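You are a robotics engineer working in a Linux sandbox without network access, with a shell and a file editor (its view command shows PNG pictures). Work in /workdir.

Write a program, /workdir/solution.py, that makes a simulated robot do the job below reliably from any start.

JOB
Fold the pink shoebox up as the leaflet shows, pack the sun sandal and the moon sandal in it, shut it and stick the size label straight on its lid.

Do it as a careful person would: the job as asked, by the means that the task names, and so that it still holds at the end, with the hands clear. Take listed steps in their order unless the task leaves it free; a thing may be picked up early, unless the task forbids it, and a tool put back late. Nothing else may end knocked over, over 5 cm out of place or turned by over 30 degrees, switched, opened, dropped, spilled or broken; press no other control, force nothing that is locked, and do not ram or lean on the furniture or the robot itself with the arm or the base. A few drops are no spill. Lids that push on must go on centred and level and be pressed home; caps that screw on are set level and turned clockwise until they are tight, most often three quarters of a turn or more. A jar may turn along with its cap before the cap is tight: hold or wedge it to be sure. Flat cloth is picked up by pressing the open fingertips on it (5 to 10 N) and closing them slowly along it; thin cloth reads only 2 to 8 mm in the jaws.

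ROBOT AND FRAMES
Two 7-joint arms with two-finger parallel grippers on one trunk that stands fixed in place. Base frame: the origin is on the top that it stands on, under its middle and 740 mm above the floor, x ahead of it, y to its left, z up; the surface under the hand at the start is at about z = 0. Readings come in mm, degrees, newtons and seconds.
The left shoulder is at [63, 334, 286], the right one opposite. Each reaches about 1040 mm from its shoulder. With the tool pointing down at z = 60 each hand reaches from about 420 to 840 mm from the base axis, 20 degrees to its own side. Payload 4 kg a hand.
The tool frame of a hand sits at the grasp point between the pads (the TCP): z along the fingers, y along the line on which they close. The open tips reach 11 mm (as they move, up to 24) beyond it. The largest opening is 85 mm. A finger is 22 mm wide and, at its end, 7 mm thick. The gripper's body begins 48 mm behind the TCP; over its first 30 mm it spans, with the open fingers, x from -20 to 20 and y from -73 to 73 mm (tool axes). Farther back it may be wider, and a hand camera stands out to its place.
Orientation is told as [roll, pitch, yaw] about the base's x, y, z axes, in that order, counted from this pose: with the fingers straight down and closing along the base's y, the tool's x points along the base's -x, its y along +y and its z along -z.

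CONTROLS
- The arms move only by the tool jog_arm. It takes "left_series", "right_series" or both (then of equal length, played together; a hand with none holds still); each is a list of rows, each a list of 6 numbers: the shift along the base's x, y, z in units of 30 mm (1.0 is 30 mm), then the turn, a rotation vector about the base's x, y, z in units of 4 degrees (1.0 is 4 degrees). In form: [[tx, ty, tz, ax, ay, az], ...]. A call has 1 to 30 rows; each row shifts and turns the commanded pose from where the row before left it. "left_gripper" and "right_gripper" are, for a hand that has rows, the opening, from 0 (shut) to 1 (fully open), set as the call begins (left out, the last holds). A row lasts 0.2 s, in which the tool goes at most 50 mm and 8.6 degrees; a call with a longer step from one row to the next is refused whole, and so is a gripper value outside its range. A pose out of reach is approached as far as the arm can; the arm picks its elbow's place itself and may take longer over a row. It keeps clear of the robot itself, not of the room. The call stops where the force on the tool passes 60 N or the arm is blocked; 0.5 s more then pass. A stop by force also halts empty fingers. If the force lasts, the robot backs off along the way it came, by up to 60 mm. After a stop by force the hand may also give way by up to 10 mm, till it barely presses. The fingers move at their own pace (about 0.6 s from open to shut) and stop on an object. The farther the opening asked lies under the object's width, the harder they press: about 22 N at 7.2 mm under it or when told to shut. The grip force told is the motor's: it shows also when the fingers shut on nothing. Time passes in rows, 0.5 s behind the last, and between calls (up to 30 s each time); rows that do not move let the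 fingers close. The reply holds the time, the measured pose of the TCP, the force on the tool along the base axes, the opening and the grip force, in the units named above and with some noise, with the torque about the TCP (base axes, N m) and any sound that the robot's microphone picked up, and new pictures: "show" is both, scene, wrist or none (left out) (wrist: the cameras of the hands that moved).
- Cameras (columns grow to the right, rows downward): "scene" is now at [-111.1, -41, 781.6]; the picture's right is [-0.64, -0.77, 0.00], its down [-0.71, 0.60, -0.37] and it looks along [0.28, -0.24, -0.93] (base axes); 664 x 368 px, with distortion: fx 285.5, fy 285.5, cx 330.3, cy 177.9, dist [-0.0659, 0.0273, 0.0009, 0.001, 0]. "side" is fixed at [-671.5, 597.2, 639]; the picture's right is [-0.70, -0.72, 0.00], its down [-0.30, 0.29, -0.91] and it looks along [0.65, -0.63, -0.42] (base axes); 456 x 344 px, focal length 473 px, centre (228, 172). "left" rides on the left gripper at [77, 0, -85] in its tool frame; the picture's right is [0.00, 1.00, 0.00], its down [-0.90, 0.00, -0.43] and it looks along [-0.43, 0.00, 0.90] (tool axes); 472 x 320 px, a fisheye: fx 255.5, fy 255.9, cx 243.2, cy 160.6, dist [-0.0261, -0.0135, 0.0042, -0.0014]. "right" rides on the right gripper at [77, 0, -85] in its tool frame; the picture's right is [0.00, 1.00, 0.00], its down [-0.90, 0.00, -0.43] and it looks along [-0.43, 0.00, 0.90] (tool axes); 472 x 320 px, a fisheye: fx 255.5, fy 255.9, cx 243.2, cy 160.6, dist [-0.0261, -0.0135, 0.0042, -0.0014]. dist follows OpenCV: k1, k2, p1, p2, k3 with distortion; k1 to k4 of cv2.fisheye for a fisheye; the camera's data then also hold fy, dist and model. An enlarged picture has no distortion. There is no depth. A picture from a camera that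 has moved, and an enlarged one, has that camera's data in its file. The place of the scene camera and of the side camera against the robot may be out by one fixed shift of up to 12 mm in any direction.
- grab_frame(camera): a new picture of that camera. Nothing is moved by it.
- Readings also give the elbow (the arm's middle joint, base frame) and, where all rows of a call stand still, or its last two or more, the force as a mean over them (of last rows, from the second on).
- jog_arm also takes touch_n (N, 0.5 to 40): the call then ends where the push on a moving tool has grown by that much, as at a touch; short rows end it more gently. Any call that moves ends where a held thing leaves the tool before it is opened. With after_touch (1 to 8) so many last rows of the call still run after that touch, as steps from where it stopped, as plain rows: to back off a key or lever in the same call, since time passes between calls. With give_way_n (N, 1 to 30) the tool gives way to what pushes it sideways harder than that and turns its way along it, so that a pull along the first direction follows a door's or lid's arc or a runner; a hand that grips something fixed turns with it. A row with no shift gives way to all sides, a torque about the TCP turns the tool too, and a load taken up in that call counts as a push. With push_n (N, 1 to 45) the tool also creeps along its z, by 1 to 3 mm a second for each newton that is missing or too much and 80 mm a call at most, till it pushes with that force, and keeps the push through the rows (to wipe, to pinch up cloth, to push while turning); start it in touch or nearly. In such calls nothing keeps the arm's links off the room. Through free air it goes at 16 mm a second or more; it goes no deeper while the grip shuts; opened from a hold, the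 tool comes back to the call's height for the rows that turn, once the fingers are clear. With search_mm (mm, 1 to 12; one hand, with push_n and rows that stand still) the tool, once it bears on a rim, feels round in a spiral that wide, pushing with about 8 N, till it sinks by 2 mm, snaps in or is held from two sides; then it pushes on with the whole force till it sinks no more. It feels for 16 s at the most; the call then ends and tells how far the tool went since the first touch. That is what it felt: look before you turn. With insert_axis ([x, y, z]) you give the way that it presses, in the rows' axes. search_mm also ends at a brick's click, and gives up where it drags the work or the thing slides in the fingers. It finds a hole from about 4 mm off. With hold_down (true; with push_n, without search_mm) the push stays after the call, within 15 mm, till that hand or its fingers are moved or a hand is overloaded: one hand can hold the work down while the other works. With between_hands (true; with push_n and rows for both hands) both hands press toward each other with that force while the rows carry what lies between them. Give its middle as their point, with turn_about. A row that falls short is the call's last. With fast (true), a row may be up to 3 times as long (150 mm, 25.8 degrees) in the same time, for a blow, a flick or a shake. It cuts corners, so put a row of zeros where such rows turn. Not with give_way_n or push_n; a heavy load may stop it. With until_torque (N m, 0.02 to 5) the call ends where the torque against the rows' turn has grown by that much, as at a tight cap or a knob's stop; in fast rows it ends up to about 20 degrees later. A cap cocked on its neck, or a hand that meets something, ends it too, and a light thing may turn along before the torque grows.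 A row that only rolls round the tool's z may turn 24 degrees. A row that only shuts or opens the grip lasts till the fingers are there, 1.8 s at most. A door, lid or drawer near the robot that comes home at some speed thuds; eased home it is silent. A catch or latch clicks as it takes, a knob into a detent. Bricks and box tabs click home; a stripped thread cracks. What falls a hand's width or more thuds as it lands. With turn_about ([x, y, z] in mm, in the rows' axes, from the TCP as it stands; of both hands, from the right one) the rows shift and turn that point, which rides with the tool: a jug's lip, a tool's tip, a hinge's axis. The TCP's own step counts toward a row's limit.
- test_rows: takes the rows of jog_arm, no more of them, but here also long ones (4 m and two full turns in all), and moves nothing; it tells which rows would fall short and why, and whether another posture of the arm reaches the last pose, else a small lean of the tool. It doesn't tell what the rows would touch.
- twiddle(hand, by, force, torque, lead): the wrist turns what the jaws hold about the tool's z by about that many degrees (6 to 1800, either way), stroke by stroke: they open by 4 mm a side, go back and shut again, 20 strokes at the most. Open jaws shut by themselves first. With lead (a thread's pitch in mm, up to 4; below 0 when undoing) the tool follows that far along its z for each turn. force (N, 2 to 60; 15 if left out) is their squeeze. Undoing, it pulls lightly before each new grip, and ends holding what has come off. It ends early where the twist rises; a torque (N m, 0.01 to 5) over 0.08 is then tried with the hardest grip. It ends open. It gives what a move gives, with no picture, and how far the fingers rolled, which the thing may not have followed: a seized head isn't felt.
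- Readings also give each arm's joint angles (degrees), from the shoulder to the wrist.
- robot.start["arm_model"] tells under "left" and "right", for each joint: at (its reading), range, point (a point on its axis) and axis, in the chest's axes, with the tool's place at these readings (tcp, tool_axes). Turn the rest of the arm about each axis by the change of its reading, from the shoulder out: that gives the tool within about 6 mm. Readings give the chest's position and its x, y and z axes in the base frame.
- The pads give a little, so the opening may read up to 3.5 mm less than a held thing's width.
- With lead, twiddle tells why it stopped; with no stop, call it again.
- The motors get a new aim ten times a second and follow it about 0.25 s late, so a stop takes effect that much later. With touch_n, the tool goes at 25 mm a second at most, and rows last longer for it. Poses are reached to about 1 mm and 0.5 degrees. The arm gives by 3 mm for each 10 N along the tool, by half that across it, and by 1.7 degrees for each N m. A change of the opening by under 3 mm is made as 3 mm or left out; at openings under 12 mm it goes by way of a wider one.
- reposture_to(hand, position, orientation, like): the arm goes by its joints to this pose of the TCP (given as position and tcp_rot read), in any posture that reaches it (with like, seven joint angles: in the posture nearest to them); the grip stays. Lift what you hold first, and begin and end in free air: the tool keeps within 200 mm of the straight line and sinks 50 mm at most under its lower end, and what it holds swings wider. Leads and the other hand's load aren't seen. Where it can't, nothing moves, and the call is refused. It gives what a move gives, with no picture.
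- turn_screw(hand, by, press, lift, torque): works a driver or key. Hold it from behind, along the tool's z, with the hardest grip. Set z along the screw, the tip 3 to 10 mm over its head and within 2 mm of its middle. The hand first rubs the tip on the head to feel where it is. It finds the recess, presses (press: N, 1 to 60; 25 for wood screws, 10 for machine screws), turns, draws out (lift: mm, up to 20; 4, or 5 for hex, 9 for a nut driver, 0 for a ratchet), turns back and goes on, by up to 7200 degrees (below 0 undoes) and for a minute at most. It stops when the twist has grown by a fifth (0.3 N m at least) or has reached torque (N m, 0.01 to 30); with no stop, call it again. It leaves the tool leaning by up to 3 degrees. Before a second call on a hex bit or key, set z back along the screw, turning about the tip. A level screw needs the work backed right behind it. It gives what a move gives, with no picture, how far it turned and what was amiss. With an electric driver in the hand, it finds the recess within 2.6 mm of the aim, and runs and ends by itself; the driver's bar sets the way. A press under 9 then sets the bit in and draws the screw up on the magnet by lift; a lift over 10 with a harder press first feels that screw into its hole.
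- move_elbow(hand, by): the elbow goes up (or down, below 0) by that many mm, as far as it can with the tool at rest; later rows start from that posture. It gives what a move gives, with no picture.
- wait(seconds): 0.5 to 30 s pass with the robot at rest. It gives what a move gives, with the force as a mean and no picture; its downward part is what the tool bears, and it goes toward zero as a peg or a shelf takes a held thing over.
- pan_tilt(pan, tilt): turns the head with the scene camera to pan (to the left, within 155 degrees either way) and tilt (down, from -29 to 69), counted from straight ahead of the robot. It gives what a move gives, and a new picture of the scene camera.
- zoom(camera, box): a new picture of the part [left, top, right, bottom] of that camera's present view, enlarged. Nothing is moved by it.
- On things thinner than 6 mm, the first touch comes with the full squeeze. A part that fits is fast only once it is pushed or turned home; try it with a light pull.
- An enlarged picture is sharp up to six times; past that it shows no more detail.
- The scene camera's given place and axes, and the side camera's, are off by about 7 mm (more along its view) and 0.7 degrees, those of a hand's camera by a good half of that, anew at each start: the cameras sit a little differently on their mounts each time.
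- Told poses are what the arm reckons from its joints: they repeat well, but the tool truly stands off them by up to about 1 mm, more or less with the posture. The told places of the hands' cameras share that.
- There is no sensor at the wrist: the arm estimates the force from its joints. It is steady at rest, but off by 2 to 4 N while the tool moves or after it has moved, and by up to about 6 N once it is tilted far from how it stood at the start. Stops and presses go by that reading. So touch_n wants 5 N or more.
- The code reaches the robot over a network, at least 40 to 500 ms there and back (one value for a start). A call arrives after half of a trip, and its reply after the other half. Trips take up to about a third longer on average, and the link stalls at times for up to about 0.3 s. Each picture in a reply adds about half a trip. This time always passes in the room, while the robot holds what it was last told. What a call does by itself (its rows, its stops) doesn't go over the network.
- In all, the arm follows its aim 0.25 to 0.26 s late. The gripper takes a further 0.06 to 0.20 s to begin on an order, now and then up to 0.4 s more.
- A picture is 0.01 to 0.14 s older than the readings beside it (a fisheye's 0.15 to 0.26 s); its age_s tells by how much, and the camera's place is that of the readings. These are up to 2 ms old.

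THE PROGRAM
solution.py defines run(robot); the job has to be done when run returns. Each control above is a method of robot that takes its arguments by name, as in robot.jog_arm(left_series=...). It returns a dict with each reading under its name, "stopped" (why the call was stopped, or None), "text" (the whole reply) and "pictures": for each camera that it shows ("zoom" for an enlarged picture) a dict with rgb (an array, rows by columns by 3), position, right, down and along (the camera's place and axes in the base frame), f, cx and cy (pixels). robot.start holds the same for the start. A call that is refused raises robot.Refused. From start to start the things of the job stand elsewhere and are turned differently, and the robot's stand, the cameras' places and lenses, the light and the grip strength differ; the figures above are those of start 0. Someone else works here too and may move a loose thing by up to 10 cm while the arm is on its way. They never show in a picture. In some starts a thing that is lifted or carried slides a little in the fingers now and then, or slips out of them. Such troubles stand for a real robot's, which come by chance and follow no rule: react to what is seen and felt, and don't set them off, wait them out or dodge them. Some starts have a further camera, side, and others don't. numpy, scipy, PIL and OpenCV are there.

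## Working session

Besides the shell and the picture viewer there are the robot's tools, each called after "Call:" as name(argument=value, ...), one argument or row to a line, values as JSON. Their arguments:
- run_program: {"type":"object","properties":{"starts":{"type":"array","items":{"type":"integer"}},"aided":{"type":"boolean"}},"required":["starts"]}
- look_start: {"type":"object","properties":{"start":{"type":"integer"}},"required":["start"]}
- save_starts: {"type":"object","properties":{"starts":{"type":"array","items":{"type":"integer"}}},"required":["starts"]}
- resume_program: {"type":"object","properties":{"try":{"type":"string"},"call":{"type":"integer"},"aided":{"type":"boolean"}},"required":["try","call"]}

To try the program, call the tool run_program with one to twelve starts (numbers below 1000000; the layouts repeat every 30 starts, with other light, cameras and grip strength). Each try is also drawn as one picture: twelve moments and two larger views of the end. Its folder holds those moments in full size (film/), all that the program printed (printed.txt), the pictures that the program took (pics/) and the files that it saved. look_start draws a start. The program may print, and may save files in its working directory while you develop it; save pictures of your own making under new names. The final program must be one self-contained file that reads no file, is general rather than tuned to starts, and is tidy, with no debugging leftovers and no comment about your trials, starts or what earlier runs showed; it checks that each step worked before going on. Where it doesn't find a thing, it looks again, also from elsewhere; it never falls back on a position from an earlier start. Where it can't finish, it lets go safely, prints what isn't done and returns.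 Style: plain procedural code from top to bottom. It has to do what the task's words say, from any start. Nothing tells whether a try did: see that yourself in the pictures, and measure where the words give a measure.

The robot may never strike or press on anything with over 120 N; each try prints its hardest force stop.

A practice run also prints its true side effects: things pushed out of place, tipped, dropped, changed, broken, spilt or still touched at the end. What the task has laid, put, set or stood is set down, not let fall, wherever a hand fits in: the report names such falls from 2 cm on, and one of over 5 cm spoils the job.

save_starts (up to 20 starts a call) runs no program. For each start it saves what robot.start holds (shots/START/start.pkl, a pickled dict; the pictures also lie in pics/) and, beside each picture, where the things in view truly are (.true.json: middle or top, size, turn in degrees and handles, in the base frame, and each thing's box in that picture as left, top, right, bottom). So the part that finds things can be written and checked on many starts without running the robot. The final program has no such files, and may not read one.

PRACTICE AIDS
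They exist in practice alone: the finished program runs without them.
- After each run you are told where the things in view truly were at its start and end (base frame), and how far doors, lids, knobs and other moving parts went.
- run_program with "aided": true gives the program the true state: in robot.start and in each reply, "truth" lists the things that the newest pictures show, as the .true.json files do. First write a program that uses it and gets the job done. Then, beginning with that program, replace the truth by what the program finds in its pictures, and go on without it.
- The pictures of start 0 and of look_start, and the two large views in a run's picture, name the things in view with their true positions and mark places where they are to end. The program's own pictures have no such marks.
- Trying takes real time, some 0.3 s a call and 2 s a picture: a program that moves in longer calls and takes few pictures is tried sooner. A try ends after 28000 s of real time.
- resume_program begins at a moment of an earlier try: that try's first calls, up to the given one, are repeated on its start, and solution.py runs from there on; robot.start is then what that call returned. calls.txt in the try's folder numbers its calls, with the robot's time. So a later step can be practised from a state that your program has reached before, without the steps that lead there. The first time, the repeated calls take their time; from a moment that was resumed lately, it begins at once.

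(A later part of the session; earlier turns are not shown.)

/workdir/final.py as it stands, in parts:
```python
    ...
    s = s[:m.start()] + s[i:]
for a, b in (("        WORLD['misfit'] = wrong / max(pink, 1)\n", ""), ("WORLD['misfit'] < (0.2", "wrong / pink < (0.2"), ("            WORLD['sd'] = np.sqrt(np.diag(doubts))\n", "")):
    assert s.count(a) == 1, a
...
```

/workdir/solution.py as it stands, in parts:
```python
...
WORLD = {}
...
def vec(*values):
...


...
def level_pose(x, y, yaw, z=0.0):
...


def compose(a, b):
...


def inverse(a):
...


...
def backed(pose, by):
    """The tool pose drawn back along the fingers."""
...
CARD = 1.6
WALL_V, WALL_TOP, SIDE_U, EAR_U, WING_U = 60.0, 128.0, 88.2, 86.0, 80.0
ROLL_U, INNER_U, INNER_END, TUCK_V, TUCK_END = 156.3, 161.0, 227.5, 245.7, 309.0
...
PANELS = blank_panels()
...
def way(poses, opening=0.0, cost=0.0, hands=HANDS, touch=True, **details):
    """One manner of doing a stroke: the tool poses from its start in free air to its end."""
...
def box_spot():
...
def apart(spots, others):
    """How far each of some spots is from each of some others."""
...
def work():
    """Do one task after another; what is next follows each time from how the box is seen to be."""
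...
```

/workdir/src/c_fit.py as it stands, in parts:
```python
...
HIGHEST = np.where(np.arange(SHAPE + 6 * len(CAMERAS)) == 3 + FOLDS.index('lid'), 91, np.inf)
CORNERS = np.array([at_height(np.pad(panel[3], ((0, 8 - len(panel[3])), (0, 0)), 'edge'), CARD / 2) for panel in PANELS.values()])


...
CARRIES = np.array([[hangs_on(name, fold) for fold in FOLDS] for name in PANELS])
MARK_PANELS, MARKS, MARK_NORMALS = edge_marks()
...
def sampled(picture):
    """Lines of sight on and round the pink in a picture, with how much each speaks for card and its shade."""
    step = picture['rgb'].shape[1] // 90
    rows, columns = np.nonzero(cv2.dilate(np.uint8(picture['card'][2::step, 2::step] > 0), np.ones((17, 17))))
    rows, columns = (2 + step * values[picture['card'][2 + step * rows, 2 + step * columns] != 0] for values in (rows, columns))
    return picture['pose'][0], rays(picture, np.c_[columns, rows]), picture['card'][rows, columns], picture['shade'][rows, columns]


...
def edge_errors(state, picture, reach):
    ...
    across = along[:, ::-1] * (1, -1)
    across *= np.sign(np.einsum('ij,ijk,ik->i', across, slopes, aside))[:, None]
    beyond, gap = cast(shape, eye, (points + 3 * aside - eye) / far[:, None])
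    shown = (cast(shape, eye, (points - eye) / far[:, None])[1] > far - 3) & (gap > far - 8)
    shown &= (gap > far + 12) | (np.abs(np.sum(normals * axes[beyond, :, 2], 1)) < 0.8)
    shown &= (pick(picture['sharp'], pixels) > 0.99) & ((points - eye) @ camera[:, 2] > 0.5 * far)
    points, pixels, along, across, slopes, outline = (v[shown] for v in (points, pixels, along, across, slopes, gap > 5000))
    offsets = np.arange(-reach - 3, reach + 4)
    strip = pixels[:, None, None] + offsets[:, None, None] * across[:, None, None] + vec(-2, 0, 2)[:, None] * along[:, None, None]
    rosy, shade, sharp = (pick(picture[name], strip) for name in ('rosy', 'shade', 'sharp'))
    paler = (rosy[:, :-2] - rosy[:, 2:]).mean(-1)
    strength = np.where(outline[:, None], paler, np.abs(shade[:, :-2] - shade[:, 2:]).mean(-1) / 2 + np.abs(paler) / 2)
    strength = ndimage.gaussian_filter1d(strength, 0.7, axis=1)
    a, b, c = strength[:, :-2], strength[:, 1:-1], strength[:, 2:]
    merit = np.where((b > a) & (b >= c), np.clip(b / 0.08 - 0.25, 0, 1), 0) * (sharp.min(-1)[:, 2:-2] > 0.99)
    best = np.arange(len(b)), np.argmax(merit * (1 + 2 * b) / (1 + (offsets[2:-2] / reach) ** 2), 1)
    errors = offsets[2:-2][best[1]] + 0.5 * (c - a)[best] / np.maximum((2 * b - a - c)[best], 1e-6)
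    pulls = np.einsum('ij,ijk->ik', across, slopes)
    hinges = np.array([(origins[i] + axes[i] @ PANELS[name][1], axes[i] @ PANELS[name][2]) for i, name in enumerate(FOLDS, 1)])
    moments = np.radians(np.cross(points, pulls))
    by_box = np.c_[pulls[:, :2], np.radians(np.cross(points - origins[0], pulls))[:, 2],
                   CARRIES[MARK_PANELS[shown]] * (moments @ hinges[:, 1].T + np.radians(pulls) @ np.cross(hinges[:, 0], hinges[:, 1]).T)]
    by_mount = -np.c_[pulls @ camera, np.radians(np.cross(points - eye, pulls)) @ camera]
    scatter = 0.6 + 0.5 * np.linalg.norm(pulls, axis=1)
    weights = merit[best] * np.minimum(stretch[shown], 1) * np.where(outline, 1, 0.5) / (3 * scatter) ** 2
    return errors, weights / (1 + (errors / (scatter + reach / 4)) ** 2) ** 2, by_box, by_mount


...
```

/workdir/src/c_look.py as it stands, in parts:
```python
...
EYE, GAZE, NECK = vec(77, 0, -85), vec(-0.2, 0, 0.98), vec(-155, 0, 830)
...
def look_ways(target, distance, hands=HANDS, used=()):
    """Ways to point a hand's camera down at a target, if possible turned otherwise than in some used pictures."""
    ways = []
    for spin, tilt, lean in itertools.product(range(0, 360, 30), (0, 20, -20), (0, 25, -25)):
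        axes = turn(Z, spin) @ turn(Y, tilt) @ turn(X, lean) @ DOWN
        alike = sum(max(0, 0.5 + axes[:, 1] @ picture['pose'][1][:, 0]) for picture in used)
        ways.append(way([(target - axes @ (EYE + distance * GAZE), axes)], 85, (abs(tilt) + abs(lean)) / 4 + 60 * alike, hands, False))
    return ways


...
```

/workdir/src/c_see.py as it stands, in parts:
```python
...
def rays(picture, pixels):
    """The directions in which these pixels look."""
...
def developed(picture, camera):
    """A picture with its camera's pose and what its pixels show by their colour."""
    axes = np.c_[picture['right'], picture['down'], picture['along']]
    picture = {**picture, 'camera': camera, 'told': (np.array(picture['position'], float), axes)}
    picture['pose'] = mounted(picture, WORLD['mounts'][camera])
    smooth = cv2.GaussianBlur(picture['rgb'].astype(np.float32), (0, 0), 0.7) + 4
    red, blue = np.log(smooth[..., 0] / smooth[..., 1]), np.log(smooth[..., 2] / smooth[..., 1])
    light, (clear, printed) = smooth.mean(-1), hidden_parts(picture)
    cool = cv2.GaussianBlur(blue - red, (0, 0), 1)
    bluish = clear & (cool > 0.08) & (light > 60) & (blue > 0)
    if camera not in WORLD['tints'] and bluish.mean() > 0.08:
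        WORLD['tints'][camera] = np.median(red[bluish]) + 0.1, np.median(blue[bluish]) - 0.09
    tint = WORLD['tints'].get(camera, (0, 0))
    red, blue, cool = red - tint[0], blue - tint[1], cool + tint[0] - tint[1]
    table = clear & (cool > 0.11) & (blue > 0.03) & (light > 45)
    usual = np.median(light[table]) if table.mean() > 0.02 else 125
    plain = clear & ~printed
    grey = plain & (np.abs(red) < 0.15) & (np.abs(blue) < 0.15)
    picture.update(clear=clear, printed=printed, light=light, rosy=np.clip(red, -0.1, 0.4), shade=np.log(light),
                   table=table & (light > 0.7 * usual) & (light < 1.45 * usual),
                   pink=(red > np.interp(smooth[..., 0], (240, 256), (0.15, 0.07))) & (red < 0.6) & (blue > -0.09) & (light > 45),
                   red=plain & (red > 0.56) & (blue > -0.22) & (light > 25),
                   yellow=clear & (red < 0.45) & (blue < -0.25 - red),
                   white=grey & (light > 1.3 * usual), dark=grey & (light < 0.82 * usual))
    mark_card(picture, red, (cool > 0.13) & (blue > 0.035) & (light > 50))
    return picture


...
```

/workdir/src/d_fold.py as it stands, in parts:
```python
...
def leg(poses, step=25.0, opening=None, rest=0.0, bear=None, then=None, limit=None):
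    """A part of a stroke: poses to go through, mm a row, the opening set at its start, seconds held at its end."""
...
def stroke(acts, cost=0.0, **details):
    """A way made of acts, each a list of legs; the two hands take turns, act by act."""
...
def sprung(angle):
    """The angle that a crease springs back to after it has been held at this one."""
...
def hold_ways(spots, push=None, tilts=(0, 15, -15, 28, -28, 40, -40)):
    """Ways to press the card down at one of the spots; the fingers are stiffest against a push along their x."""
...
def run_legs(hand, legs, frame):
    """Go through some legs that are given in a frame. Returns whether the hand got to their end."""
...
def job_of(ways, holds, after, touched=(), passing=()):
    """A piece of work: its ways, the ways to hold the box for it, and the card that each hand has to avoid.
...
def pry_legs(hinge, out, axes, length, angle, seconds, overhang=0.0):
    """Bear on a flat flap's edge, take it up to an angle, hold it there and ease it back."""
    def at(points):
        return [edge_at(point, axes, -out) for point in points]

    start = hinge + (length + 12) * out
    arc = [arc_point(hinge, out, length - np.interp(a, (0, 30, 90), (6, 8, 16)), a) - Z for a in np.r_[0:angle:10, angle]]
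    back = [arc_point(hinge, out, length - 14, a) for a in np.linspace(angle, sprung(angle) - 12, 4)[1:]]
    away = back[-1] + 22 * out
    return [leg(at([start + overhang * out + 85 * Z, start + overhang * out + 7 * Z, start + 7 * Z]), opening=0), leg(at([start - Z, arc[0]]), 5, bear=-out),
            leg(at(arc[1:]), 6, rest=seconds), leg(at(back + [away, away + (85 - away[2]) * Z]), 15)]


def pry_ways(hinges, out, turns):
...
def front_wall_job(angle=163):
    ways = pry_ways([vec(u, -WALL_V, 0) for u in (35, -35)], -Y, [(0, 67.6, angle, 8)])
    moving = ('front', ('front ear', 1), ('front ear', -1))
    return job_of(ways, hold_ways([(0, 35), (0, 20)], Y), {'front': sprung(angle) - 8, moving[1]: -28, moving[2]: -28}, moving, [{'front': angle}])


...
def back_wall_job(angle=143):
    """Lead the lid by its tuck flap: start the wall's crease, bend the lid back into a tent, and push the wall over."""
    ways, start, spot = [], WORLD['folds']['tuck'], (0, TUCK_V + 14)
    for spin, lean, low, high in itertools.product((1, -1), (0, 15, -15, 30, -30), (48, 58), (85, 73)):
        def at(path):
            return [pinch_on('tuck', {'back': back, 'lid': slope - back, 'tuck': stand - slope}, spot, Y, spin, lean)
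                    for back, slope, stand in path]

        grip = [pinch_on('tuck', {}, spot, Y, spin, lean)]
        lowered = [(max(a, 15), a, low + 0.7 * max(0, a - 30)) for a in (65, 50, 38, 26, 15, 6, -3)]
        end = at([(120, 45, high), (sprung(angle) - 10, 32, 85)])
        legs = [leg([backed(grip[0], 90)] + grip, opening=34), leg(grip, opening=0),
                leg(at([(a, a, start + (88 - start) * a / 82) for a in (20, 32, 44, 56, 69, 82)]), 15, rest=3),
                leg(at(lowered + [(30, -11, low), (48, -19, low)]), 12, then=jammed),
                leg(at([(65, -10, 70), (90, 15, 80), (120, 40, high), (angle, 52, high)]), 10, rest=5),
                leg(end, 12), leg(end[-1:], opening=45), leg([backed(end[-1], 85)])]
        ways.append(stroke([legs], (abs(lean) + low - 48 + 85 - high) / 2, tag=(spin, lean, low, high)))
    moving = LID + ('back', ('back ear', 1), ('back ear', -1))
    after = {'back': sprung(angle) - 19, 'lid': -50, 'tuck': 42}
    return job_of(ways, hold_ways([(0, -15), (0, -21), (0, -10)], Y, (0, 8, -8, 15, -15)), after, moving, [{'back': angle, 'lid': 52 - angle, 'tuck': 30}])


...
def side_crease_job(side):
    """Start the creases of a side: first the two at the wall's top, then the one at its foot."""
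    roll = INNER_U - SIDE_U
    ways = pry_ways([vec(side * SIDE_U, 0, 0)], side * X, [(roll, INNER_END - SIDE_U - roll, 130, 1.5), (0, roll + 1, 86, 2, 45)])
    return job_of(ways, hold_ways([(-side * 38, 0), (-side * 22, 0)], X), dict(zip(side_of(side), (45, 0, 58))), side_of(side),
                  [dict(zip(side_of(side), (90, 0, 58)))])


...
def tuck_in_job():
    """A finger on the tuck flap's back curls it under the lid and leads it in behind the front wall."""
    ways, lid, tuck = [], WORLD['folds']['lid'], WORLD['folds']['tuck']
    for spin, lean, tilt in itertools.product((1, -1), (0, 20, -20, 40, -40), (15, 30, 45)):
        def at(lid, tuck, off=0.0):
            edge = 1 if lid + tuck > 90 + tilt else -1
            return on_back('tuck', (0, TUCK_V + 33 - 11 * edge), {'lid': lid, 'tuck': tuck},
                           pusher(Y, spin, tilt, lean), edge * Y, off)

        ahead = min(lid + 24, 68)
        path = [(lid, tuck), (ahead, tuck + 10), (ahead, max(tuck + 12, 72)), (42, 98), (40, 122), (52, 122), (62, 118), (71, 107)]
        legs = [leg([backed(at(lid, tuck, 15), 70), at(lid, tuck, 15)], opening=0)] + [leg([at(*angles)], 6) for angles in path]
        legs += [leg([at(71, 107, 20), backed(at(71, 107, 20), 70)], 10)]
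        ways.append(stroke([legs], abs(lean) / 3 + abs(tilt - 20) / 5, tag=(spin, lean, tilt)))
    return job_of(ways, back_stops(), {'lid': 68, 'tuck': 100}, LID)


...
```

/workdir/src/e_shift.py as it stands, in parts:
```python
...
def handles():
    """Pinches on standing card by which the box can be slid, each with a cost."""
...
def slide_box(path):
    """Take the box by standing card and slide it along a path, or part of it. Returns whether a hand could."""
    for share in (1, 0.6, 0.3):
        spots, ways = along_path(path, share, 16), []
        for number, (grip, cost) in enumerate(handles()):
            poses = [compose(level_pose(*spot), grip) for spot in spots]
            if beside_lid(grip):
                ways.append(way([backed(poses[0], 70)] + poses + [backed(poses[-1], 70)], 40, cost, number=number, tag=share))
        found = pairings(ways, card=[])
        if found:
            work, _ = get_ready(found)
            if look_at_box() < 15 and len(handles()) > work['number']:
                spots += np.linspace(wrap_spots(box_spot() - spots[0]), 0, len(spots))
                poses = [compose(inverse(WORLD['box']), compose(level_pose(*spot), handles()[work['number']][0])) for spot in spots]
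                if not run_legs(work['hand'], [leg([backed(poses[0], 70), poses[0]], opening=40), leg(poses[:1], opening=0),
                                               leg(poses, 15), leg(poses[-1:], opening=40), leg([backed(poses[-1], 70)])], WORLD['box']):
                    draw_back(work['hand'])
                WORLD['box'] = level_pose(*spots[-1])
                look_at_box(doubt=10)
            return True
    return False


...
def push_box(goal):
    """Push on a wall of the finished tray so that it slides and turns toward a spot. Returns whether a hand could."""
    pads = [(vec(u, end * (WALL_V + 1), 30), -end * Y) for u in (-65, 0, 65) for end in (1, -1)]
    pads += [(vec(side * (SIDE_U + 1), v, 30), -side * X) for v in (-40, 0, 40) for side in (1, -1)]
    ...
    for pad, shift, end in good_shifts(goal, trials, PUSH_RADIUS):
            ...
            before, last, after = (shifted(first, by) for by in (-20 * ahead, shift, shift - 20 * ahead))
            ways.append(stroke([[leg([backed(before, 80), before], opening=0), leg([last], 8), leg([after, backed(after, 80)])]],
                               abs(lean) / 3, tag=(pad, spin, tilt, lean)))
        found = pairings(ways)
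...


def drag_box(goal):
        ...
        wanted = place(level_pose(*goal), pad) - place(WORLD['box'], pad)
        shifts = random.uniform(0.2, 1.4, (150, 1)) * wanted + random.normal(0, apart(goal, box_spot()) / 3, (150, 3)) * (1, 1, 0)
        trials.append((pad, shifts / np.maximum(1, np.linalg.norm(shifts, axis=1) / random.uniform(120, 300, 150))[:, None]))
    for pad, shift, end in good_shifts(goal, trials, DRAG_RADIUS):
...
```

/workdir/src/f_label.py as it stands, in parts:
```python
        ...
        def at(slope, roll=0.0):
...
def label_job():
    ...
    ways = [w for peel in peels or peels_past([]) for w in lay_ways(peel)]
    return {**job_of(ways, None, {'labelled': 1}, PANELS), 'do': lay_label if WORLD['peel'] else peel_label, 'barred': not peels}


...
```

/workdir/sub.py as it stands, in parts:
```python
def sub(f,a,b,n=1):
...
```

```bash
cd /workdir && cat sub.py && python3 - <<'E'
exec(open('sub.py').read())
sub('./final.py','''for a, b in (''','''for a, b in ((" 'room': room[i],", ""), ''')
sub('src/d_fold.py',"start + 7 * Z]), opening=0), leg(at([start - Z, arc[0]]), 5, bear=-out),\n            leg(at(arc[1:]), 6, rest=seconds), leg(","start + 7 * Z]), opening=0),\n            leg(at([start - Z, arc[0]]), 5, bear=-out), leg(at(arc[1:]), 6, rest=seconds),\n            leg(")
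sub('src/d_fold.py',"    return job_of(ways, hold_ways([(0, 35), (0, 20)], Y), {'front': sprung(angle) - 8, moving[1]: -28, moving[2]: -28}, moving,","    after = {'front': sprung(angle) - 8, moving[1]: -28, moving[2]: -28}\n    return job_of(ways, hold_ways([(0, 35), (0, 20)], Y), after, moving,")
sub('src/d_fold.py',"    return job_of(ways, hold_ways([(0, -15), (0, -21), (0, -10)], Y, (0, 8, -8, 15, -15)), after,","    holds = hold_ways([(0, -15), (0, -21), (0, -10)], Y, (0, 8, -8, 15, -15))\n    return job_of(ways, holds, after,")
sub('src/d_fold.py',"    ways = pry_ways([vec(side * SIDE_U, 0, 0)], side * X, [(roll, INNER_END - SIDE_U - roll, 130, 1.5), (0, roll + 1, 86, 2, 45)])","    turns = [(roll, INNER_END - SIDE_U - roll, 130, 1.5), (0, roll + 1, 86, 2, 45)]\n    ways = pry_ways([vec(side * SIDE_U, 0, 0)], side * X, turns)")
sub('src/d_fold.py',"(ahead, max(tuck + 12, 72)), (42, 98),","(ahead, max(tuck + 12, 72)),\n                (42, 98),")
sub('src/c_see.py',"(0.15, 0.07))) & (red < 0.6) & (blue > -0.09) & (light > 45),","(0.15, 0.07)))\n                   & (red < 0.6) & (blue > -0.09) & (light > 45),")
sub('src/c_fit.py',"'edge'), CARD / 2) for panel in PANELS.values()])","'edge'), CARD / 2)\n                    for panel in PANELS.values()])")
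sub('src/c_fit.py',"    return picture['pose'][0], rays(picture, np.c_[columns, rows]), picture['card']","    sights = rays(picture, np.c_[columns, rows])\n    return picture['pose'][0], sights, picture['card']")
sub('src/c_fit.py',"    strip = pixels[:, None, None] + offsets[:, None, None] * across[:, None, None] + vec(-2, 0, 2)[:, None] * along[:, None, None]","    strip = (pixels[:, None, None] + offsets[:, None, None] * across[:, None, None]\n             + vec(-2, 0, 2)[:, None] * along[:, None, None])")
sub('src/c_fit.py',"""    by_box = np.c_[pulls[:, :2], np.radians(np.cross(points - origins[0], pulls))[:, 2],
                   CARRIES[MARK_PANELS[shown]] * (moments @ hinges[:, 1].T + np.radians(pulls) @ np.cross(hinges[:, 0], hinges[:, 1]).T)]""","""    by_folds = moments @ hinges[:, 1].T + np.radians(pulls) @ np.cross(hinges[:, 0], hinges[:, 1]).T
    by_box = np.c_[pulls[:, :2], np.radians(np.cross(points - origins[0], pulls))[:, 2],
                   CARRIES[MARK_PANELS[shown]] * by_folds]""")
sub('src/c_look.py',"        ways.append(way([(target - axes @ (EYE + distance * GAZE), axes)], 85, (abs(tilt) + abs(lean)) / 4 + 60 * alike, hands, False))","        pose = target - axes @ (EYE + distance * GAZE), axes\n        ways.append(way([pose], 85, (abs(tilt) + abs(lean)) / 4 + 60 * alike, hands, False))")
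sub('src/e_shift.py',"""                poses = [compose(inverse(WORLD['box']), compose(level_pose(*spot), handles()[work['number']][0])) for spot in spots]
                if not run_legs(work['hand'], [leg([backed(poses[0], 70), poses[0]], opening=40), leg(poses[:1], opening=0),
                                               leg(poses, 15), leg(poses[-1:], opening=40), leg([backed(poses[-1], 70)])], WORLD['box']):""","""                grip = handles()[work['number']][0]
                poses = [compose(inverse(WORLD['box']), compose(level_pose(*spot), grip)) for spot in spots]
                legs = [leg([backed(poses[0], 70), poses[0]], opening=40), leg(poses[:1], opening=0),
                        leg(poses, 15), leg(poses[-1:], opening=40), leg([backed(poses[-1], 70)])]
                if not run_legs(work['hand'], legs, WORLD['box']):""")
sub('src/e_shift.py',"""            ways.append(stroke([[leg([backed(before, 80), before], opening=0), leg([last], 8), leg([after, backed(after, 80)])]],
                               abs(lean) / 3,""","""            legs = [leg([backed(before, 80), before], opening=0), leg([last], 8), leg([after, backed(after, 80)])]
            ways.append(stroke([legs], abs(lean) / 3,""")
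sub('src/e_shift.py',"        shifts = random.uniform(0.2, 1.4, (150, 1)) * wanted + random.normal(0, apart(goal, box_spot()) / 3, (150, 3)) * (1, 1, 0)","        shifts = random.uniform(0.2, 1.4, (150, 1)) * wanted\n        shifts += random.normal(0, apart(goal, box_spot()) / 3, (150, 3)) * (1, 1, 0)")
sub('src/f_label.py',"PANELS), 'do': lay_label if","PANELS),\n            'do': lay_label if")
E
python3 final.py && wc solution.py && grep -c "linspace(angle, 66, 4)\]" solution.py
```

```text
def sub(f,a,b,n=1):
    f='/workdir/'+(f if '/' in f else f'src/{f}.py')
    s=open(f).read(); assert a in s,(f,a); assert n==0 or s.count(a)==1,('many',f,a); open(f,'w').write(s.replace(a,b))
def between(f,a,b,new):
    f='/workdir/'+(f if '/' in f else f'src/{f}.py')
    s=open(f).read(); i=s.index(a); j=s.index(b,i+1) if b else len(s); open(f,'w').write(s[:i]+new+s[j:])
  2515  16347 127255 solution.py
1
```

Call:
run_program(
  starts=[121,125,129,130,132,135,138,141,143,144,146,147],
)

```text
start 121: the program ran to its end; ended at 1832 s after 801 calls; force stops 0; side effects: none; picture: runs/081_start121/film.png
truly, at the start (base frame, mm): pink shoebox middle [233.0, -439.0, 1.0], turned -37.0 degrees; sun sandal middle [34.0, -117.0, 14.0], turned -53.0 degrees; pink shoebox inside top [236.0, -436.0, 2.0], turned -37.0 degrees; moon sandal middle [160.0, -142.0, 14.0], turned -43.0 degrees; size label middle [514.0, -546.0, 75.0], turned -55.0 degrees; leaflet middle [502.0, -64.0, 133.0], turned -51.0 degrees; label feeder middle [545.0, -525.0, 38.0], turned -55.0 degrees; pink shoebox right inner wall middle [388.0, -557.0, 1.0], turned to 0.0 degrees (shut 90.0, open 0.0); pink shoebox right wall top middle [360.0, -535.0, 1.0], turned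 to 0.0 degrees (shut 90.0, open 0.0); pink shoebox right outer wall middle [331.0, -513.0, 1.0], turned to -0.0 degrees (shut 90.0, open 0.0); pink shoebox right front ear middle [267.0, -581.0, 1.0], turned to -0.0 degrees (shut 90.0, open 0.0); pink shoebox right back ear middle [379.0, -433.0, 1.0], turned to 0.0 degrees (shut 90.0, open 0.0); pink shoebox tuck flap middle [400.0, -219.0, 1.0], turned to -0.0 degrees (shut 90.0, open 0.0); pink shoebox left lid wing middle [262.0, -225.0, 1.0], turned to 0.0 degrees (shut 90.0, open 0.0); pink shoebox right lid wing middle [431.0, -353.0, 1.0], turned to 0.0 degrees (shut 90.0, open 0.0); pink shoebox front wall middle [177.0, -514.0, 1.0], turned to 0.0 degrees (shut 90.0, open 0.0)
truly, at the end (base frame, mm): pink shoebox middle [320.0, -222.0, 1.0], turned -173.0 degrees; sun sandal middle [321.0, -251.0, 16.0], turned 93.0 degrees; pink shoebox inside top [321.0, -226.0, 2.0], turned -173.0 degrees; moon sandal middle [318.0, -194.0, 16.0], turned -85.0 degrees; size label middle [303.0, -227.0, 68.0], turned -172.0 degrees; leaflet middle [509.0, -59.0, 133.0], turned -51.0 degrees; pink shoebox left wall top middle [406.0, -212.0, 69.0], turned to 94.6 degrees (shut 90.0, open 0.0); pink shoebox left lid wing middle [399.0, -213.0, 41.0], turned to 92.1 degrees (shut 90.0, open 0.0); pink shoebox left outer wall middle [408.0, -212.0, 35.0], turned to 89.6 degrees (shut 90.0, open 0.0); pink shoebox left front ear middle [402.0, -179.0, 34.0], turned to 89.5 degrees (shut 90.0, open 0.0); pink shoebox left inner wall middle [403.0, -213.0, 35.0], turned to 84.8 degrees (shut 90.0, open 0.0); pink shoebox lid middle [320.0, -223.0, 67.0], turned to 91.5 degrees (shut 90.0, open 0.0); pink shoebox left back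 ear middle [410.0, -245.0, 33.0], turned to 89.6 degrees (shut 90.0, open 0.0); pink shoebox front wall middle [313.0, -163.0, 35.0], turned to 89.5 degrees (shut 90.0, open 0.0); pink shoebox tuck flap middle [314.0, -165.0, 34.0], turned to 88.1 degrees (shut 90.0, open 0.0); pink shoebox back wall middle [327.0, -282.0, 35.0], turned to 90.5 degrees (shut 90.0, open 0.0)
truly, parts that move: pink shoebox right inner wall turns from 90 (shut) to 0 (open) degrees: 0 at the start, -0.1 to 138.3 on the way, 88.9 at the end; pink shoebox right wall top turns from 90 (shut) to 0 (open) degrees: 0 at the start, -0.4 to 93.3 on the way, 90.5 at the end; pink shoebox right outer wall turns from 90 (shut) to 0 (open) degrees: -0 at the start, -0.1 to 90.4 on the way, 89.6 at the end; pink shoebox right front ear turns from 90 (shut) to 0 (open) degrees: -0 at the start, -71.7 to 145.5 on the way, 89.5 at the end; pink shoebox right back ear turns from 90 (shut) to 0 (open) degrees: 0 at the start, -8 to 148 on the way, 89.5 at the end; pink shoebox tuck flap turns from 90 (shut) to 0 (open) degrees: -0 at the start, -0 to 145.6 on the way, 88.1 at the end; pink shoebox left lid wing turns from 90 (shut) to 0 (open) degrees: 0 at the start, -1.6 to 157.2 on the way, 92.1 at the end; pink shoebox right lid wing turns from 90 (shut) to 0 (open) degrees: 0 at the start, -1.5 to 163.5 on the way, 96 at the end

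start 125: the program ran to its end; ended at 1393 s after 598 calls; force stops 0; side effects: none; picture: runs/081_start125/film.png
truly, at the start (base frame, mm): pink shoebox middle [270.0, -400.0, 1.0], turned -24.0 degrees; sun sandal middle [291.0, -60.0, 14.0], turned 99.0 degrees; pink shoebox inside top [271.0, -396.0, 2.0], turned -24.0 degrees; moon sandal middle [152.0, -174.0, 14.0], turned -40.0 degrees; size label middle [596.0, -519.0, 75.0], turned -71.0 degrees; leaflet middle [611.0, -85.0, 133.0], turned -48.0 degrees; pink shoebox tuck flap middle [383.0, -148.0, 1.0], turned to -0.0 degrees (shut 90.0, open 0.0); pink shoebox right front ear middle [335.0, -530.0, 1.0], turned to -0.0 degrees (shut 90.0, open 0.0); pink shoebox lid middle [346.0, -229.0, 1.0], turned to 0.0 degrees (shut 90.0, open 0.0); pink shoebox right lid wing middle [443.0, -272.0, 1.0], turned to 0.0 degrees (shut 90.0, open 0.0); pink shoebox right inner wall middle [447.0, -480.0, 1.0], turned to 0.0 degrees (shut 90.0, open 0.0); pink shoebox right wall top middle [414.0, -465.0, 1.0], turned to 0.0 degrees (shut 90.0, open 0.0); pink shoebox right outer wall middle [381.0, -450.0, 1.0], turned to -0.0 degrees (shut 90.0, open 0.0); pink shoebox left lid wing middle [250.0, -185.0, 1.0], turned to 0.0 degrees (shut 90.0, open 0.0); label feeder middle [630.0, -506.0, 38.0], turned -71.0 degrees; pink shoebox front wall middle [231.0, -485.0, 1.0], turned to 0.0 degrees (shut 90.0, open 0.0)
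truly, at the end (base frame, mm): pink shoebox middle [369.0, -304.0, 1.0], turned -68.0 degrees; sun sandal middle [402.0, -298.0, 16.0], turned 20.0 degrees; pink shoebox inside top [372.0, -303.0, 2.0], turned -68.0 degrees; moon sandal middle [345.0, -316.0, 16.0], turned 21.0 degrees; size label middle [380.0, -319.0, 68.0], turned -69.0 degrees; pink shoebox left wall top middle [337.0, -224.0, 69.0], turned to 90.7 degrees (shut 90.0, open 0.0); pink shoebox lid middle [369.0, -304.0, 67.0], turned to 91.5 degrees (shut 90.0, open 0.0); pink shoebox left lid wing middle [340.0, -232.0, 41.0], turned to 96.3 degrees (shut 90.0, open 0.0); pink shoebox left back ear middle [367.0, -212.0, 33.0], turned to 89.5 degrees (shut 90.0, open 0.0); pink shoebox left inner wall middle [338.0, -227.0, 36.0], turned to 88.6 degrees (shut 90.0, open 0.0); pink shoebox left outer wall middle [336.0, -222.0, 35.0], turned to 89.6 degrees (shut 90.0, open 0.0); pink shoebox back wall middle [424.0, -282.0, 35.0], turned to 90.5 degrees (shut 90.0, open 0.0); pink shoebox left front ear middle [306.0, -237.0, 34.0], turned to 89.5 degrees (shut 90.0, open 0.0); pink shoebox right wall top middle [401.0, -384.0, 69.0], turned to 88.4 degrees (shut 90.0, open 0.0); pink shoebox tuck flap middle [315.0, -326.0, 34.0], turned to 88.1 degrees (shut 90.0, open 0.0); pink shoebox front wall middle [313.0, -327.0, 35.0], turned to 89.5 degrees (shut 90.0, open 0.0)
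truly, parts that move: pink shoebox tuck flap turns from 90 (shut) to 0 (open) degrees: -0 at the start, -0 to 140.4 on the way, 88.1 at the end; pink shoebox right front ear turns from 90 (shut) to 0 (open) degrees: -0 at the start, -73 to 146.3 on the way, 89.5 at the end; pink shoebox lid turns from 90 (shut) to 0 (open) degrees: 0 at the start, -90.5 to 91.5 on the way, 91.5 at the end; pink shoebox right lid wing turns from 90 (shut) to 0 (open) degrees: 0 at the start, -1.4 to 164.6 on the way, 96.7 at the end; pink shoebox right inner wall turns from 90 (shut) to 0 (open) degrees: 0 at the start, 0 to 139.2 on the way, 90.9 at the end; pink shoebox right wall top turns from 90 (shut) to 0 (open) degrees: 0 at the start, -0.3 to 89.8 on the way, 88.4 at the end; pink shoebox right outer wall turns from 90 (shut) to 0 (open) degrees: -0 at the start, -0.1 to 90.5 on the way, 89.6 at the end; pink shoebox left lid wing turns from 90 (shut) to 0 (open) degrees: 0 at the start, -0.8 to 164.5 on the way, 96.3 at the end

start 129: the program did not end by itself; ended at 866 s after 401 calls; force stops 0; side effects: none; picture: runs/081_start129/film.png
truly, at the start (base frame, mm): pink shoebox middle [325.0, 481.0, 1.0], turned 93.0 degrees; sun sandal middle [117.0, 98.0, 14.0], turned 53.0 degrees; pink shoebox inside top [321.0, 480.0, 2.0], turned 93.0 degrees; moon sandal middle [283.0, 156.0, 14.0], turned 85.0 degrees; size label middle [150.0, 672.0, 75.0], turned 66.0 degrees; pink shoebox right front ear middle [411.0, 598.0, 1.0], turned to -0.0 degrees (shut 90.0, open 0.0); pink shoebox front wall middle [419.0, 486.0, 1.0], turned to 0.0 degrees (shut 90.0, open 0.0); pink shoebox right outer wall middle [319.0, 603.0, 1.0], turned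 to -0.0 degrees (shut 90.0, open 0.0); pink shoebox right wall top middle [317.0, 639.0, 1.0], turned to 0.0 degrees (shut 90.0, open 0.0); pink shoebox right inner wall middle [315.0, 675.0, 1.0], turned to 0.0 degrees (shut 90.0, open 0.0); pink shoebox right back ear middle [227.0, 588.0, 1.0], turned to 0.0 degrees (shut 90.0, open 0.0); pink shoebox left front ear middle [424.0, 373.0, 1.0], turned to -0.0 degrees (shut 90.0, open 0.0); pink shoebox back wall middle [231.0, 476.0, 1.0], turned to -0.0 degrees (shut 90.0, open 0.0); pink shoebox left outer wall middle [332.0, 358.0, 1.0], turned to -0.0 degrees (shut 90.0, open 0.0); pink shoebox left inner wall middle [336.0, 286.0, 1.0], turned to 0.0 degrees (shut 90.0, open 0.0); pink shoebox left wall top middle [334.0, 322.0, 1.0], turned to 0.0 degrees (shut 90.0, open 0.0)
truly, at the end (base frame, mm): pink shoebox middle [358.0, 215.0, 1.0], turned 62.0 degrees; sun sandal middle [373.0, -32.0, 14.0], turned 101.0 degrees; pink shoebox inside top [355.0, 217.0, 2.0], turned 62.0 degrees; moon sandal middle [367.0, -148.0, 14.0], turned -102.0 degrees; size label middle [150.0, 672.0, 75.0], turned 66.0 degrees; pink shoebox right wall top middle [399.0, 291.0, 69.0], turned to 87.2 degrees (shut 90.0, open 0.0); pink shoebox left lid wing middle [214.0, 172.0, 106.0], turned to -1.4 degrees (shut 90.0, open 0.0); pink shoebox left back ear middle [288.0, 153.0, 33.0], turned to 85.4 degrees (shut 90.0, open 0.0); pink shoebox right inner wall middle [397.0, 289.0, 36.0], turned to 92.2 degrees (shut 90.0, open 0.0); pink shoebox right outer wall middle [400.0, 293.0, 35.0], turned to 89.6 degrees (shut 90.0, open 0.0); pink shoebox right back ear middle [369.0, 307.0, 33.0], turned to 89.5 degrees (shut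 90.0, open 0.0); pink shoebox right front ear middle [429.0, 275.0, 35.0], turned to 89.5 degrees (shut 90.0, open 0.0); pink shoebox right lid wing middle [313.0, 359.0, 106.0], turned to -1.3 degrees (shut 90.0, open 0.0); pink shoebox left front ear middle [348.0, 121.0, 35.0], turned to 84.5 degrees (shut 90.0, open 0.0); pink shoebox lid middle [265.0, 265.0, 106.0], turned to -51.6 degrees (shut 90.0, open 0.0); pink shoebox back wall middle [305.0, 243.0, 35.0], turned to 90.0 degrees (shut 90.0, open 0.0)
truly, parts that move: pink shoebox right front ear turns from 90 (shut) to 0 (open) degrees: -0 at the start, -71.7 to 148.7 on the way, 89.5 at the end; pink shoebox front wall turns from 90 (shut) to 0 (open) degrees: 0 at the start, 0 to 161.6 on the way, 87.4 at the end; pink shoebox right outer wall turns from 90 (shut) to 0 (open) degrees: -0 at the start, -0.1 to 90.5 on the way, 89.6 at the end; pink shoebox right wall top turns from 90 (shut) to 0 (open) degrees: 0 at the start, 0 to 88.2 on the way, 87.2 at the end; pink shoebox right inner wall turns from 90 (shut) to 0 (open) degrees: 0 at the start, 0 to 139.1 on the way, 92.2 at the end; pink shoebox right back ear turns from 90 (shut) to 0 (open) degrees: 0 at the start, -7.8 to 147.7 on the way, 89.5 at the end; pink shoebox left front ear turns from 90 (shut) to 0 (open) degrees: -0 at the start, -71.7 to 148 on the way, 84.5 at the end; pink shoebox back wall turns from 90 (shut) to 0 (open) degrees: -0 at the start, -0.1 to 142 on the way, 90 at the end

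start 130: the program ran to its end; ended at 1128 s after 588 calls; force stops 0; side effects: none; picture: runs/081_start130/film.png
truly, at the start (base frame, mm): pink shoebox middle [336.0, -360.0, 1.0], turned -71.0 degrees; sun sandal middle [224.0, -129.0, 16.0], turned 10.0 degrees; pink shoebox inside top [340.0, -358.0, 2.0], turned -71.0 degrees; moon sandal middle [276.0, 27.0, 14.0], turned 128.0 degrees; size label middle [593.0, -558.0, 75.0], turned -20.0 degrees; pink shoebox right inner wall middle [401.0, -543.0, 1.0], turned to 0.0 degrees (shut 90.0, open 0.0); pink shoebox right wall top middle [389.0, -509.0, 1.0], turned to 0.0 degrees (shut 90.0, open 0.0); pink shoebox left inner wall middle [272.0, -176.0, 1.0], turned to -0.0 degrees (shut 90.0, open 0.0); leaflet middle [635.0, -95.0, 133.0], turned -45.0 degrees; pink shoebox left back ear middle [386.0, -222.0, 1.0], turned to 0.0 degrees (shut 90.0, open 0.0); pink shoebox right outer wall middle [377.0, -475.0, 1.0], turned to -0.0 degrees (shut 90.0, open 0.0); pink shoebox left lid wing middle [478.0, -197.0, 1.0], turned to 0.0 degrees (shut 90.0, open 0.0); pink shoebox left wall top middle [284.0, -210.0, 1.0], turned to -0.0 degrees (shut 90.0, open 0.0); label feeder middle [606.0, -524.0, 38.0], turned -20.0 degrees; pink shoebox right front ear middle [287.0, -497.0, 1.0], turned to -0.0 degrees (shut 90.0, open 0.0); pink shoebox right back ear middle [461.0, -435.0, 1.0], turned to -0.0 degrees (shut 90.0, open 0.0)
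truly, at the end (base frame, mm): pink shoebox middle [367.0, -331.0, 1.0], turned -47.0 degrees; sun sandal middle [394.0, -323.0, 16.0], turned -151.0 degrees; pink shoebox inside top [369.0, -329.0, 2.0], turned -47.0 degrees; moon sandal middle [351.0, -354.0, 24.0], turned -137.0 degrees; size label middle [381.0, -340.0, 68.0], turned -46.0 degrees; pink shoebox right wall top middle [425.0, -394.0, 69.0], turned to 94.4 degrees (shut 90.0, open 0.0); pink shoebox lid middle [367.0, -331.0, 67.0], turned to 91.5 degrees (shut 90.0, open 0.0); pink shoebox right lid wing middle [420.0, -388.0, 41.0], turned to 95.3 degrees (shut 90.0, open 0.0); pink shoebox right front ear middle [401.0, -417.0, 34.0], turned to 89.5 degrees (shut 90.0, open 0.0); pink shoebox right outer wall middle [427.0, -396.0, 35.0], turned to 89.6 degrees (shut 90.0, open 0.0); pink shoebox right inner wall middle [423.0, -392.0, 35.0], turned to 85.0 degrees (shut 90.0, open 0.0); pink shoebox front wall middle [322.0, -372.0, 35.0], turned to 89.4 degrees (shut 90.0, open 0.0); pink shoebox right back ear middle [449.0, -372.0, 33.0], turned to 89.6 degrees (shut 90.0, open 0.0); pink shoebox tuck flap middle [324.0, -371.0, 34.0], turned to 88.1 degrees (shut 90.0, open 0.0); pink shoebox left wall top middle [308.0, -268.0, 69.0], turned to 90.7 degrees (shut 90.0, open 0.0); pink shoebox back wall middle [410.0, -291.0, 35.0], turned to 90.5 degrees (shut 90.0, open 0.0)
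truly, parts that move: pink shoebox right inner wall turns from 90 (shut) to 0 (open) degrees: 0 at the start, 0 to 139.3 on the way, 85 at the end; pink shoebox right wall top turns from 90 (shut) to 0 (open) degrees: 0 at the start, -0.3 to 96.1 on the way, 94.4 at the end; pink shoebox left inner wall turns from 90 (shut) to 0 (open) degrees: -0 at the start, -0 to 139.3 on the way, 88.6 at the end; pink shoebox left back ear turns from 90 (shut) to 0 (open) degrees: 0 at the start, -2.4 to 148.4 on the way, 89.5 at the end; pink shoebox right outer wall turns from 90 (shut) to 0 (open) degrees: -0 at the start, -0.1 to 90.4 on the way, 89.6 at the end; pink shoebox left lid wing turns from 90 (shut) to 0 (open) degrees: 0 at the start, -1.6 to 164.9 on the way, 96.2 at the end; pink shoebox left wall top turns from 90 (shut) to 0 (open) degrees: -0 at the start, -0.2 to 93.4 on the way, 90.7 at the end; pink shoebox right front ear turns from 90 (shut) to 0 (open) degrees: -0 at the start, -60.7 to 148 on the way, 89.5 at the end

start 132: the program ran to its end; ended at 1360 s after 619 calls; force stops 0; side effects: none; picture: runs/081_start132/film.png
truly, at the start (base frame, mm): pink shoebox middle [276.0, -386.0, 1.0], turned -43.0 degrees; sun sandal middle [135.0, -88.0, 14.0], turned -71.0 degrees; pink shoebox inside top [279.0, -383.0, 2.0], turned -43.0 degrees; moon sandal middle [258.0, -136.0, 14.0], turned -36.0 degrees; size label middle [622.0, -477.0, 75.0], turned -37.0 degrees; leaflet middle [568.0, -64.0, 133.0], turned -38.0 degrees; pink shoebox tuck flap middle [463.0, -183.0, 1.0], turned to -0.0 degrees (shut 90.0, open 0.0); pink shoebox right inner wall middle [419.0, -518.0, 1.0], turned to 0.0 degrees (shut 90.0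, open 0.0); pink shoebox right wall top middle [393.0, -494.0, 1.0], turned to 0.0 degrees (shut 90.0, open 0.0); pink shoebox left lid wing middle [325.0, -176.0, 1.0], turned to 0.0 degrees (shut 90.0, open 0.0); pink shoebox right front ear middle [296.0, -531.0, 1.0], turned to -0.0 degrees (shut 90.0, open 0.0); pink shoebox lid middle [402.0, -249.0, 1.0], turned to -0.0 degrees (shut 90.0, open 0.0); pink shoebox right outer wall middle [366.0, -469.0, 1.0], turned to -0.0 degrees (shut 90.0, open 0.0); pink shoebox right lid wing middle [481.0, -320.0, 1.0], turned to 0.0 degrees (shut 90.0, open 0.0); pink shoebox right back ear middle [422.0, -395.0, 1.0], turned to 0.0 degrees (shut 90.0, open 0.0); pink shoebox left back ear middle [256.0, -242.0, 1.0], turned to 0.0 degrees (shut 90.0, open 0.0)
truly, at the end (base frame, mm): pink shoebox middle [343.0, -275.0, 1.0], turned -52.0 degrees; sun sandal middle [367.0, -251.0, 16.0], turned 37.0 degrees; pink shoebox inside top [346.0, -273.0, 2.0], turned -52.0 degrees; moon sandal middle [323.0, -289.0, 16.0], turned 38.0 degrees; size label middle [356.0, -287.0, 68.0], turned -53.0 degrees; pink shoebox right wall top middle [396.0, -343.0, 69.0], turned to 94.5 degrees (shut 90.0, open 0.0); pink shoebox left wall top middle [290.0, -207.0, 69.0], turned to 91.1 degrees (shut 90.0, open 0.0); pink shoebox right front ear middle [369.0, -364.0, 34.0], turned to 89.5 degrees (shut 90.0, open 0.0); pink shoebox right lid wing middle [391.0, -336.0, 41.0], turned to 95.7 degrees (shut 90.0, open 0.0); pink shoebox right outer wall middle [397.0, -345.0, 35.0], turned to 89.6 degrees (shut 90.0, open 0.0); pink shoebox right inner wall middle [394.0, -341.0, 35.0], turned to 84.9 degrees (shut 90.0, open 0.0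); pink shoebox lid middle [343.0, -275.0, 67.0], turned to 91.5 degrees (shut 90.0, open 0.0); pink shoebox right back ear middle [422.0, -323.0, 33.0], turned to 89.6 degrees (shut 90.0, open 0.0); pink shoebox left back ear middle [316.0, -187.0, 33.0], turned to 89.5 degrees (shut 90.0, open 0.0); pink shoebox left lid wing middle [295.0, -214.0, 41.0], turned to 95.8 degrees (shut 90.0, open 0.0); pink shoebox left outer wall middle [288.0, -206.0, 35.0], turned to 89.6 degrees (shut 90.0, open 0.0)
truly, parts that move: pink shoebox tuck flap turns from 90 (shut) to 0 (open) degrees: -0 at the start, -0 to 141.5 on the way, 88.1 at the end; pink shoebox right inner wall turns from 90 (shut) to 0 (open) degrees: 0 at the start, 0 to 139.3 on the way, 84.9 at the end; pink shoebox right wall top turns from 90 (shut) to 0 (open) degrees: 0 at the start, 0 to 96.1 on the way, 94.5 at the end; pink shoebox left lid wing turns from 90 (shut) to 0 (open) degrees: 0 at the start, -1.4 to 163.9 on the way, 95.8 at the end; pink shoebox right front ear turns from 90 (shut) to 0 (open) degrees: -0 at the start, -75.2 to 147.8 on the way, 89.5 at the end; pink shoebox lid turns from 90 (shut) to 0 (open) degrees: -0 at the start, -90.5 to 91.5 on the way, 91.5 at the end; pink shoebox right outer wall turns from 90 (shut) to 0 (open) degrees: -0 at the start, -0.1 to 90.5 on the way, 89.6 at the end; pink shoebox right lid wing turns from 90 (shut) to 0 (open) degrees: 0 at the start, -1.5 to 163.4 on the way, 95.7 at the end

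start 135: the program ran to its end; ended at 1316 s after 665 calls; force stops 0; side effects: none; picture: runs/081_start135/film.png
truly, at the start (base frame, mm): pink shoebox middle [253.0, -443.0, 1.0], turned -64.0 degrees; sun sandal middle [180.0, -43.0, 14.0], turned 132.0 degrees; pink shoebox inside top [257.0, -441.0, 2.0], turned -64.0 degrees; moon sandal middle [274.0, -121.0, 14.0], turned -37.0 degrees; size label middle [558.0, -561.0, 75.0], turned -21.0 degrees; leaflet middle [507.0, -31.0, 133.0], turned -32.0 degrees; label feeder middle [572.0, -526.0, 38.0], turned -21.0 degrees; pink shoebox right lid wing middle [468.0, -456.0, 1.0], turned to 0.0 degrees (shut 90.0, open 0.0); pink shoebox right back ear middle [385.0, -504.0, 1.0], turned to 0.0 degrees (shut 90.0, open 0.0); pink shoebox left lid wing middle [376.0, -265.0, 1.0], turned to 0.0 degrees (shut 90.0, open 0.0); pink shoebox lid middle [421.0, -361.0, 1.0], turned to -0.0 degrees (shut 90.0, open 0.0); pink shoebox right wall top middle [322.0, -586.0, 1.0], turned to 0.0 degrees (shut 90.0, open 0.0); pink shoebox right inner wall middle [338.0, -618.0, 1.0], turned to 0.0 degrees (shut 90.0, open 0.0); pink shoebox right outer wall middle [307.0, -553.0, 1.0], turned to -0.0 degrees (shut 90.0, open 0.0); pink shoebox back wall middle [338.0, -402.0, 1.0], turned to -0.0 degrees (shut 90.0, open 0.0); pink shoebox tuck flap middle [502.0, -322.0, 1.0], turned to -0.0 degrees (shut 90.0, open 0.0)
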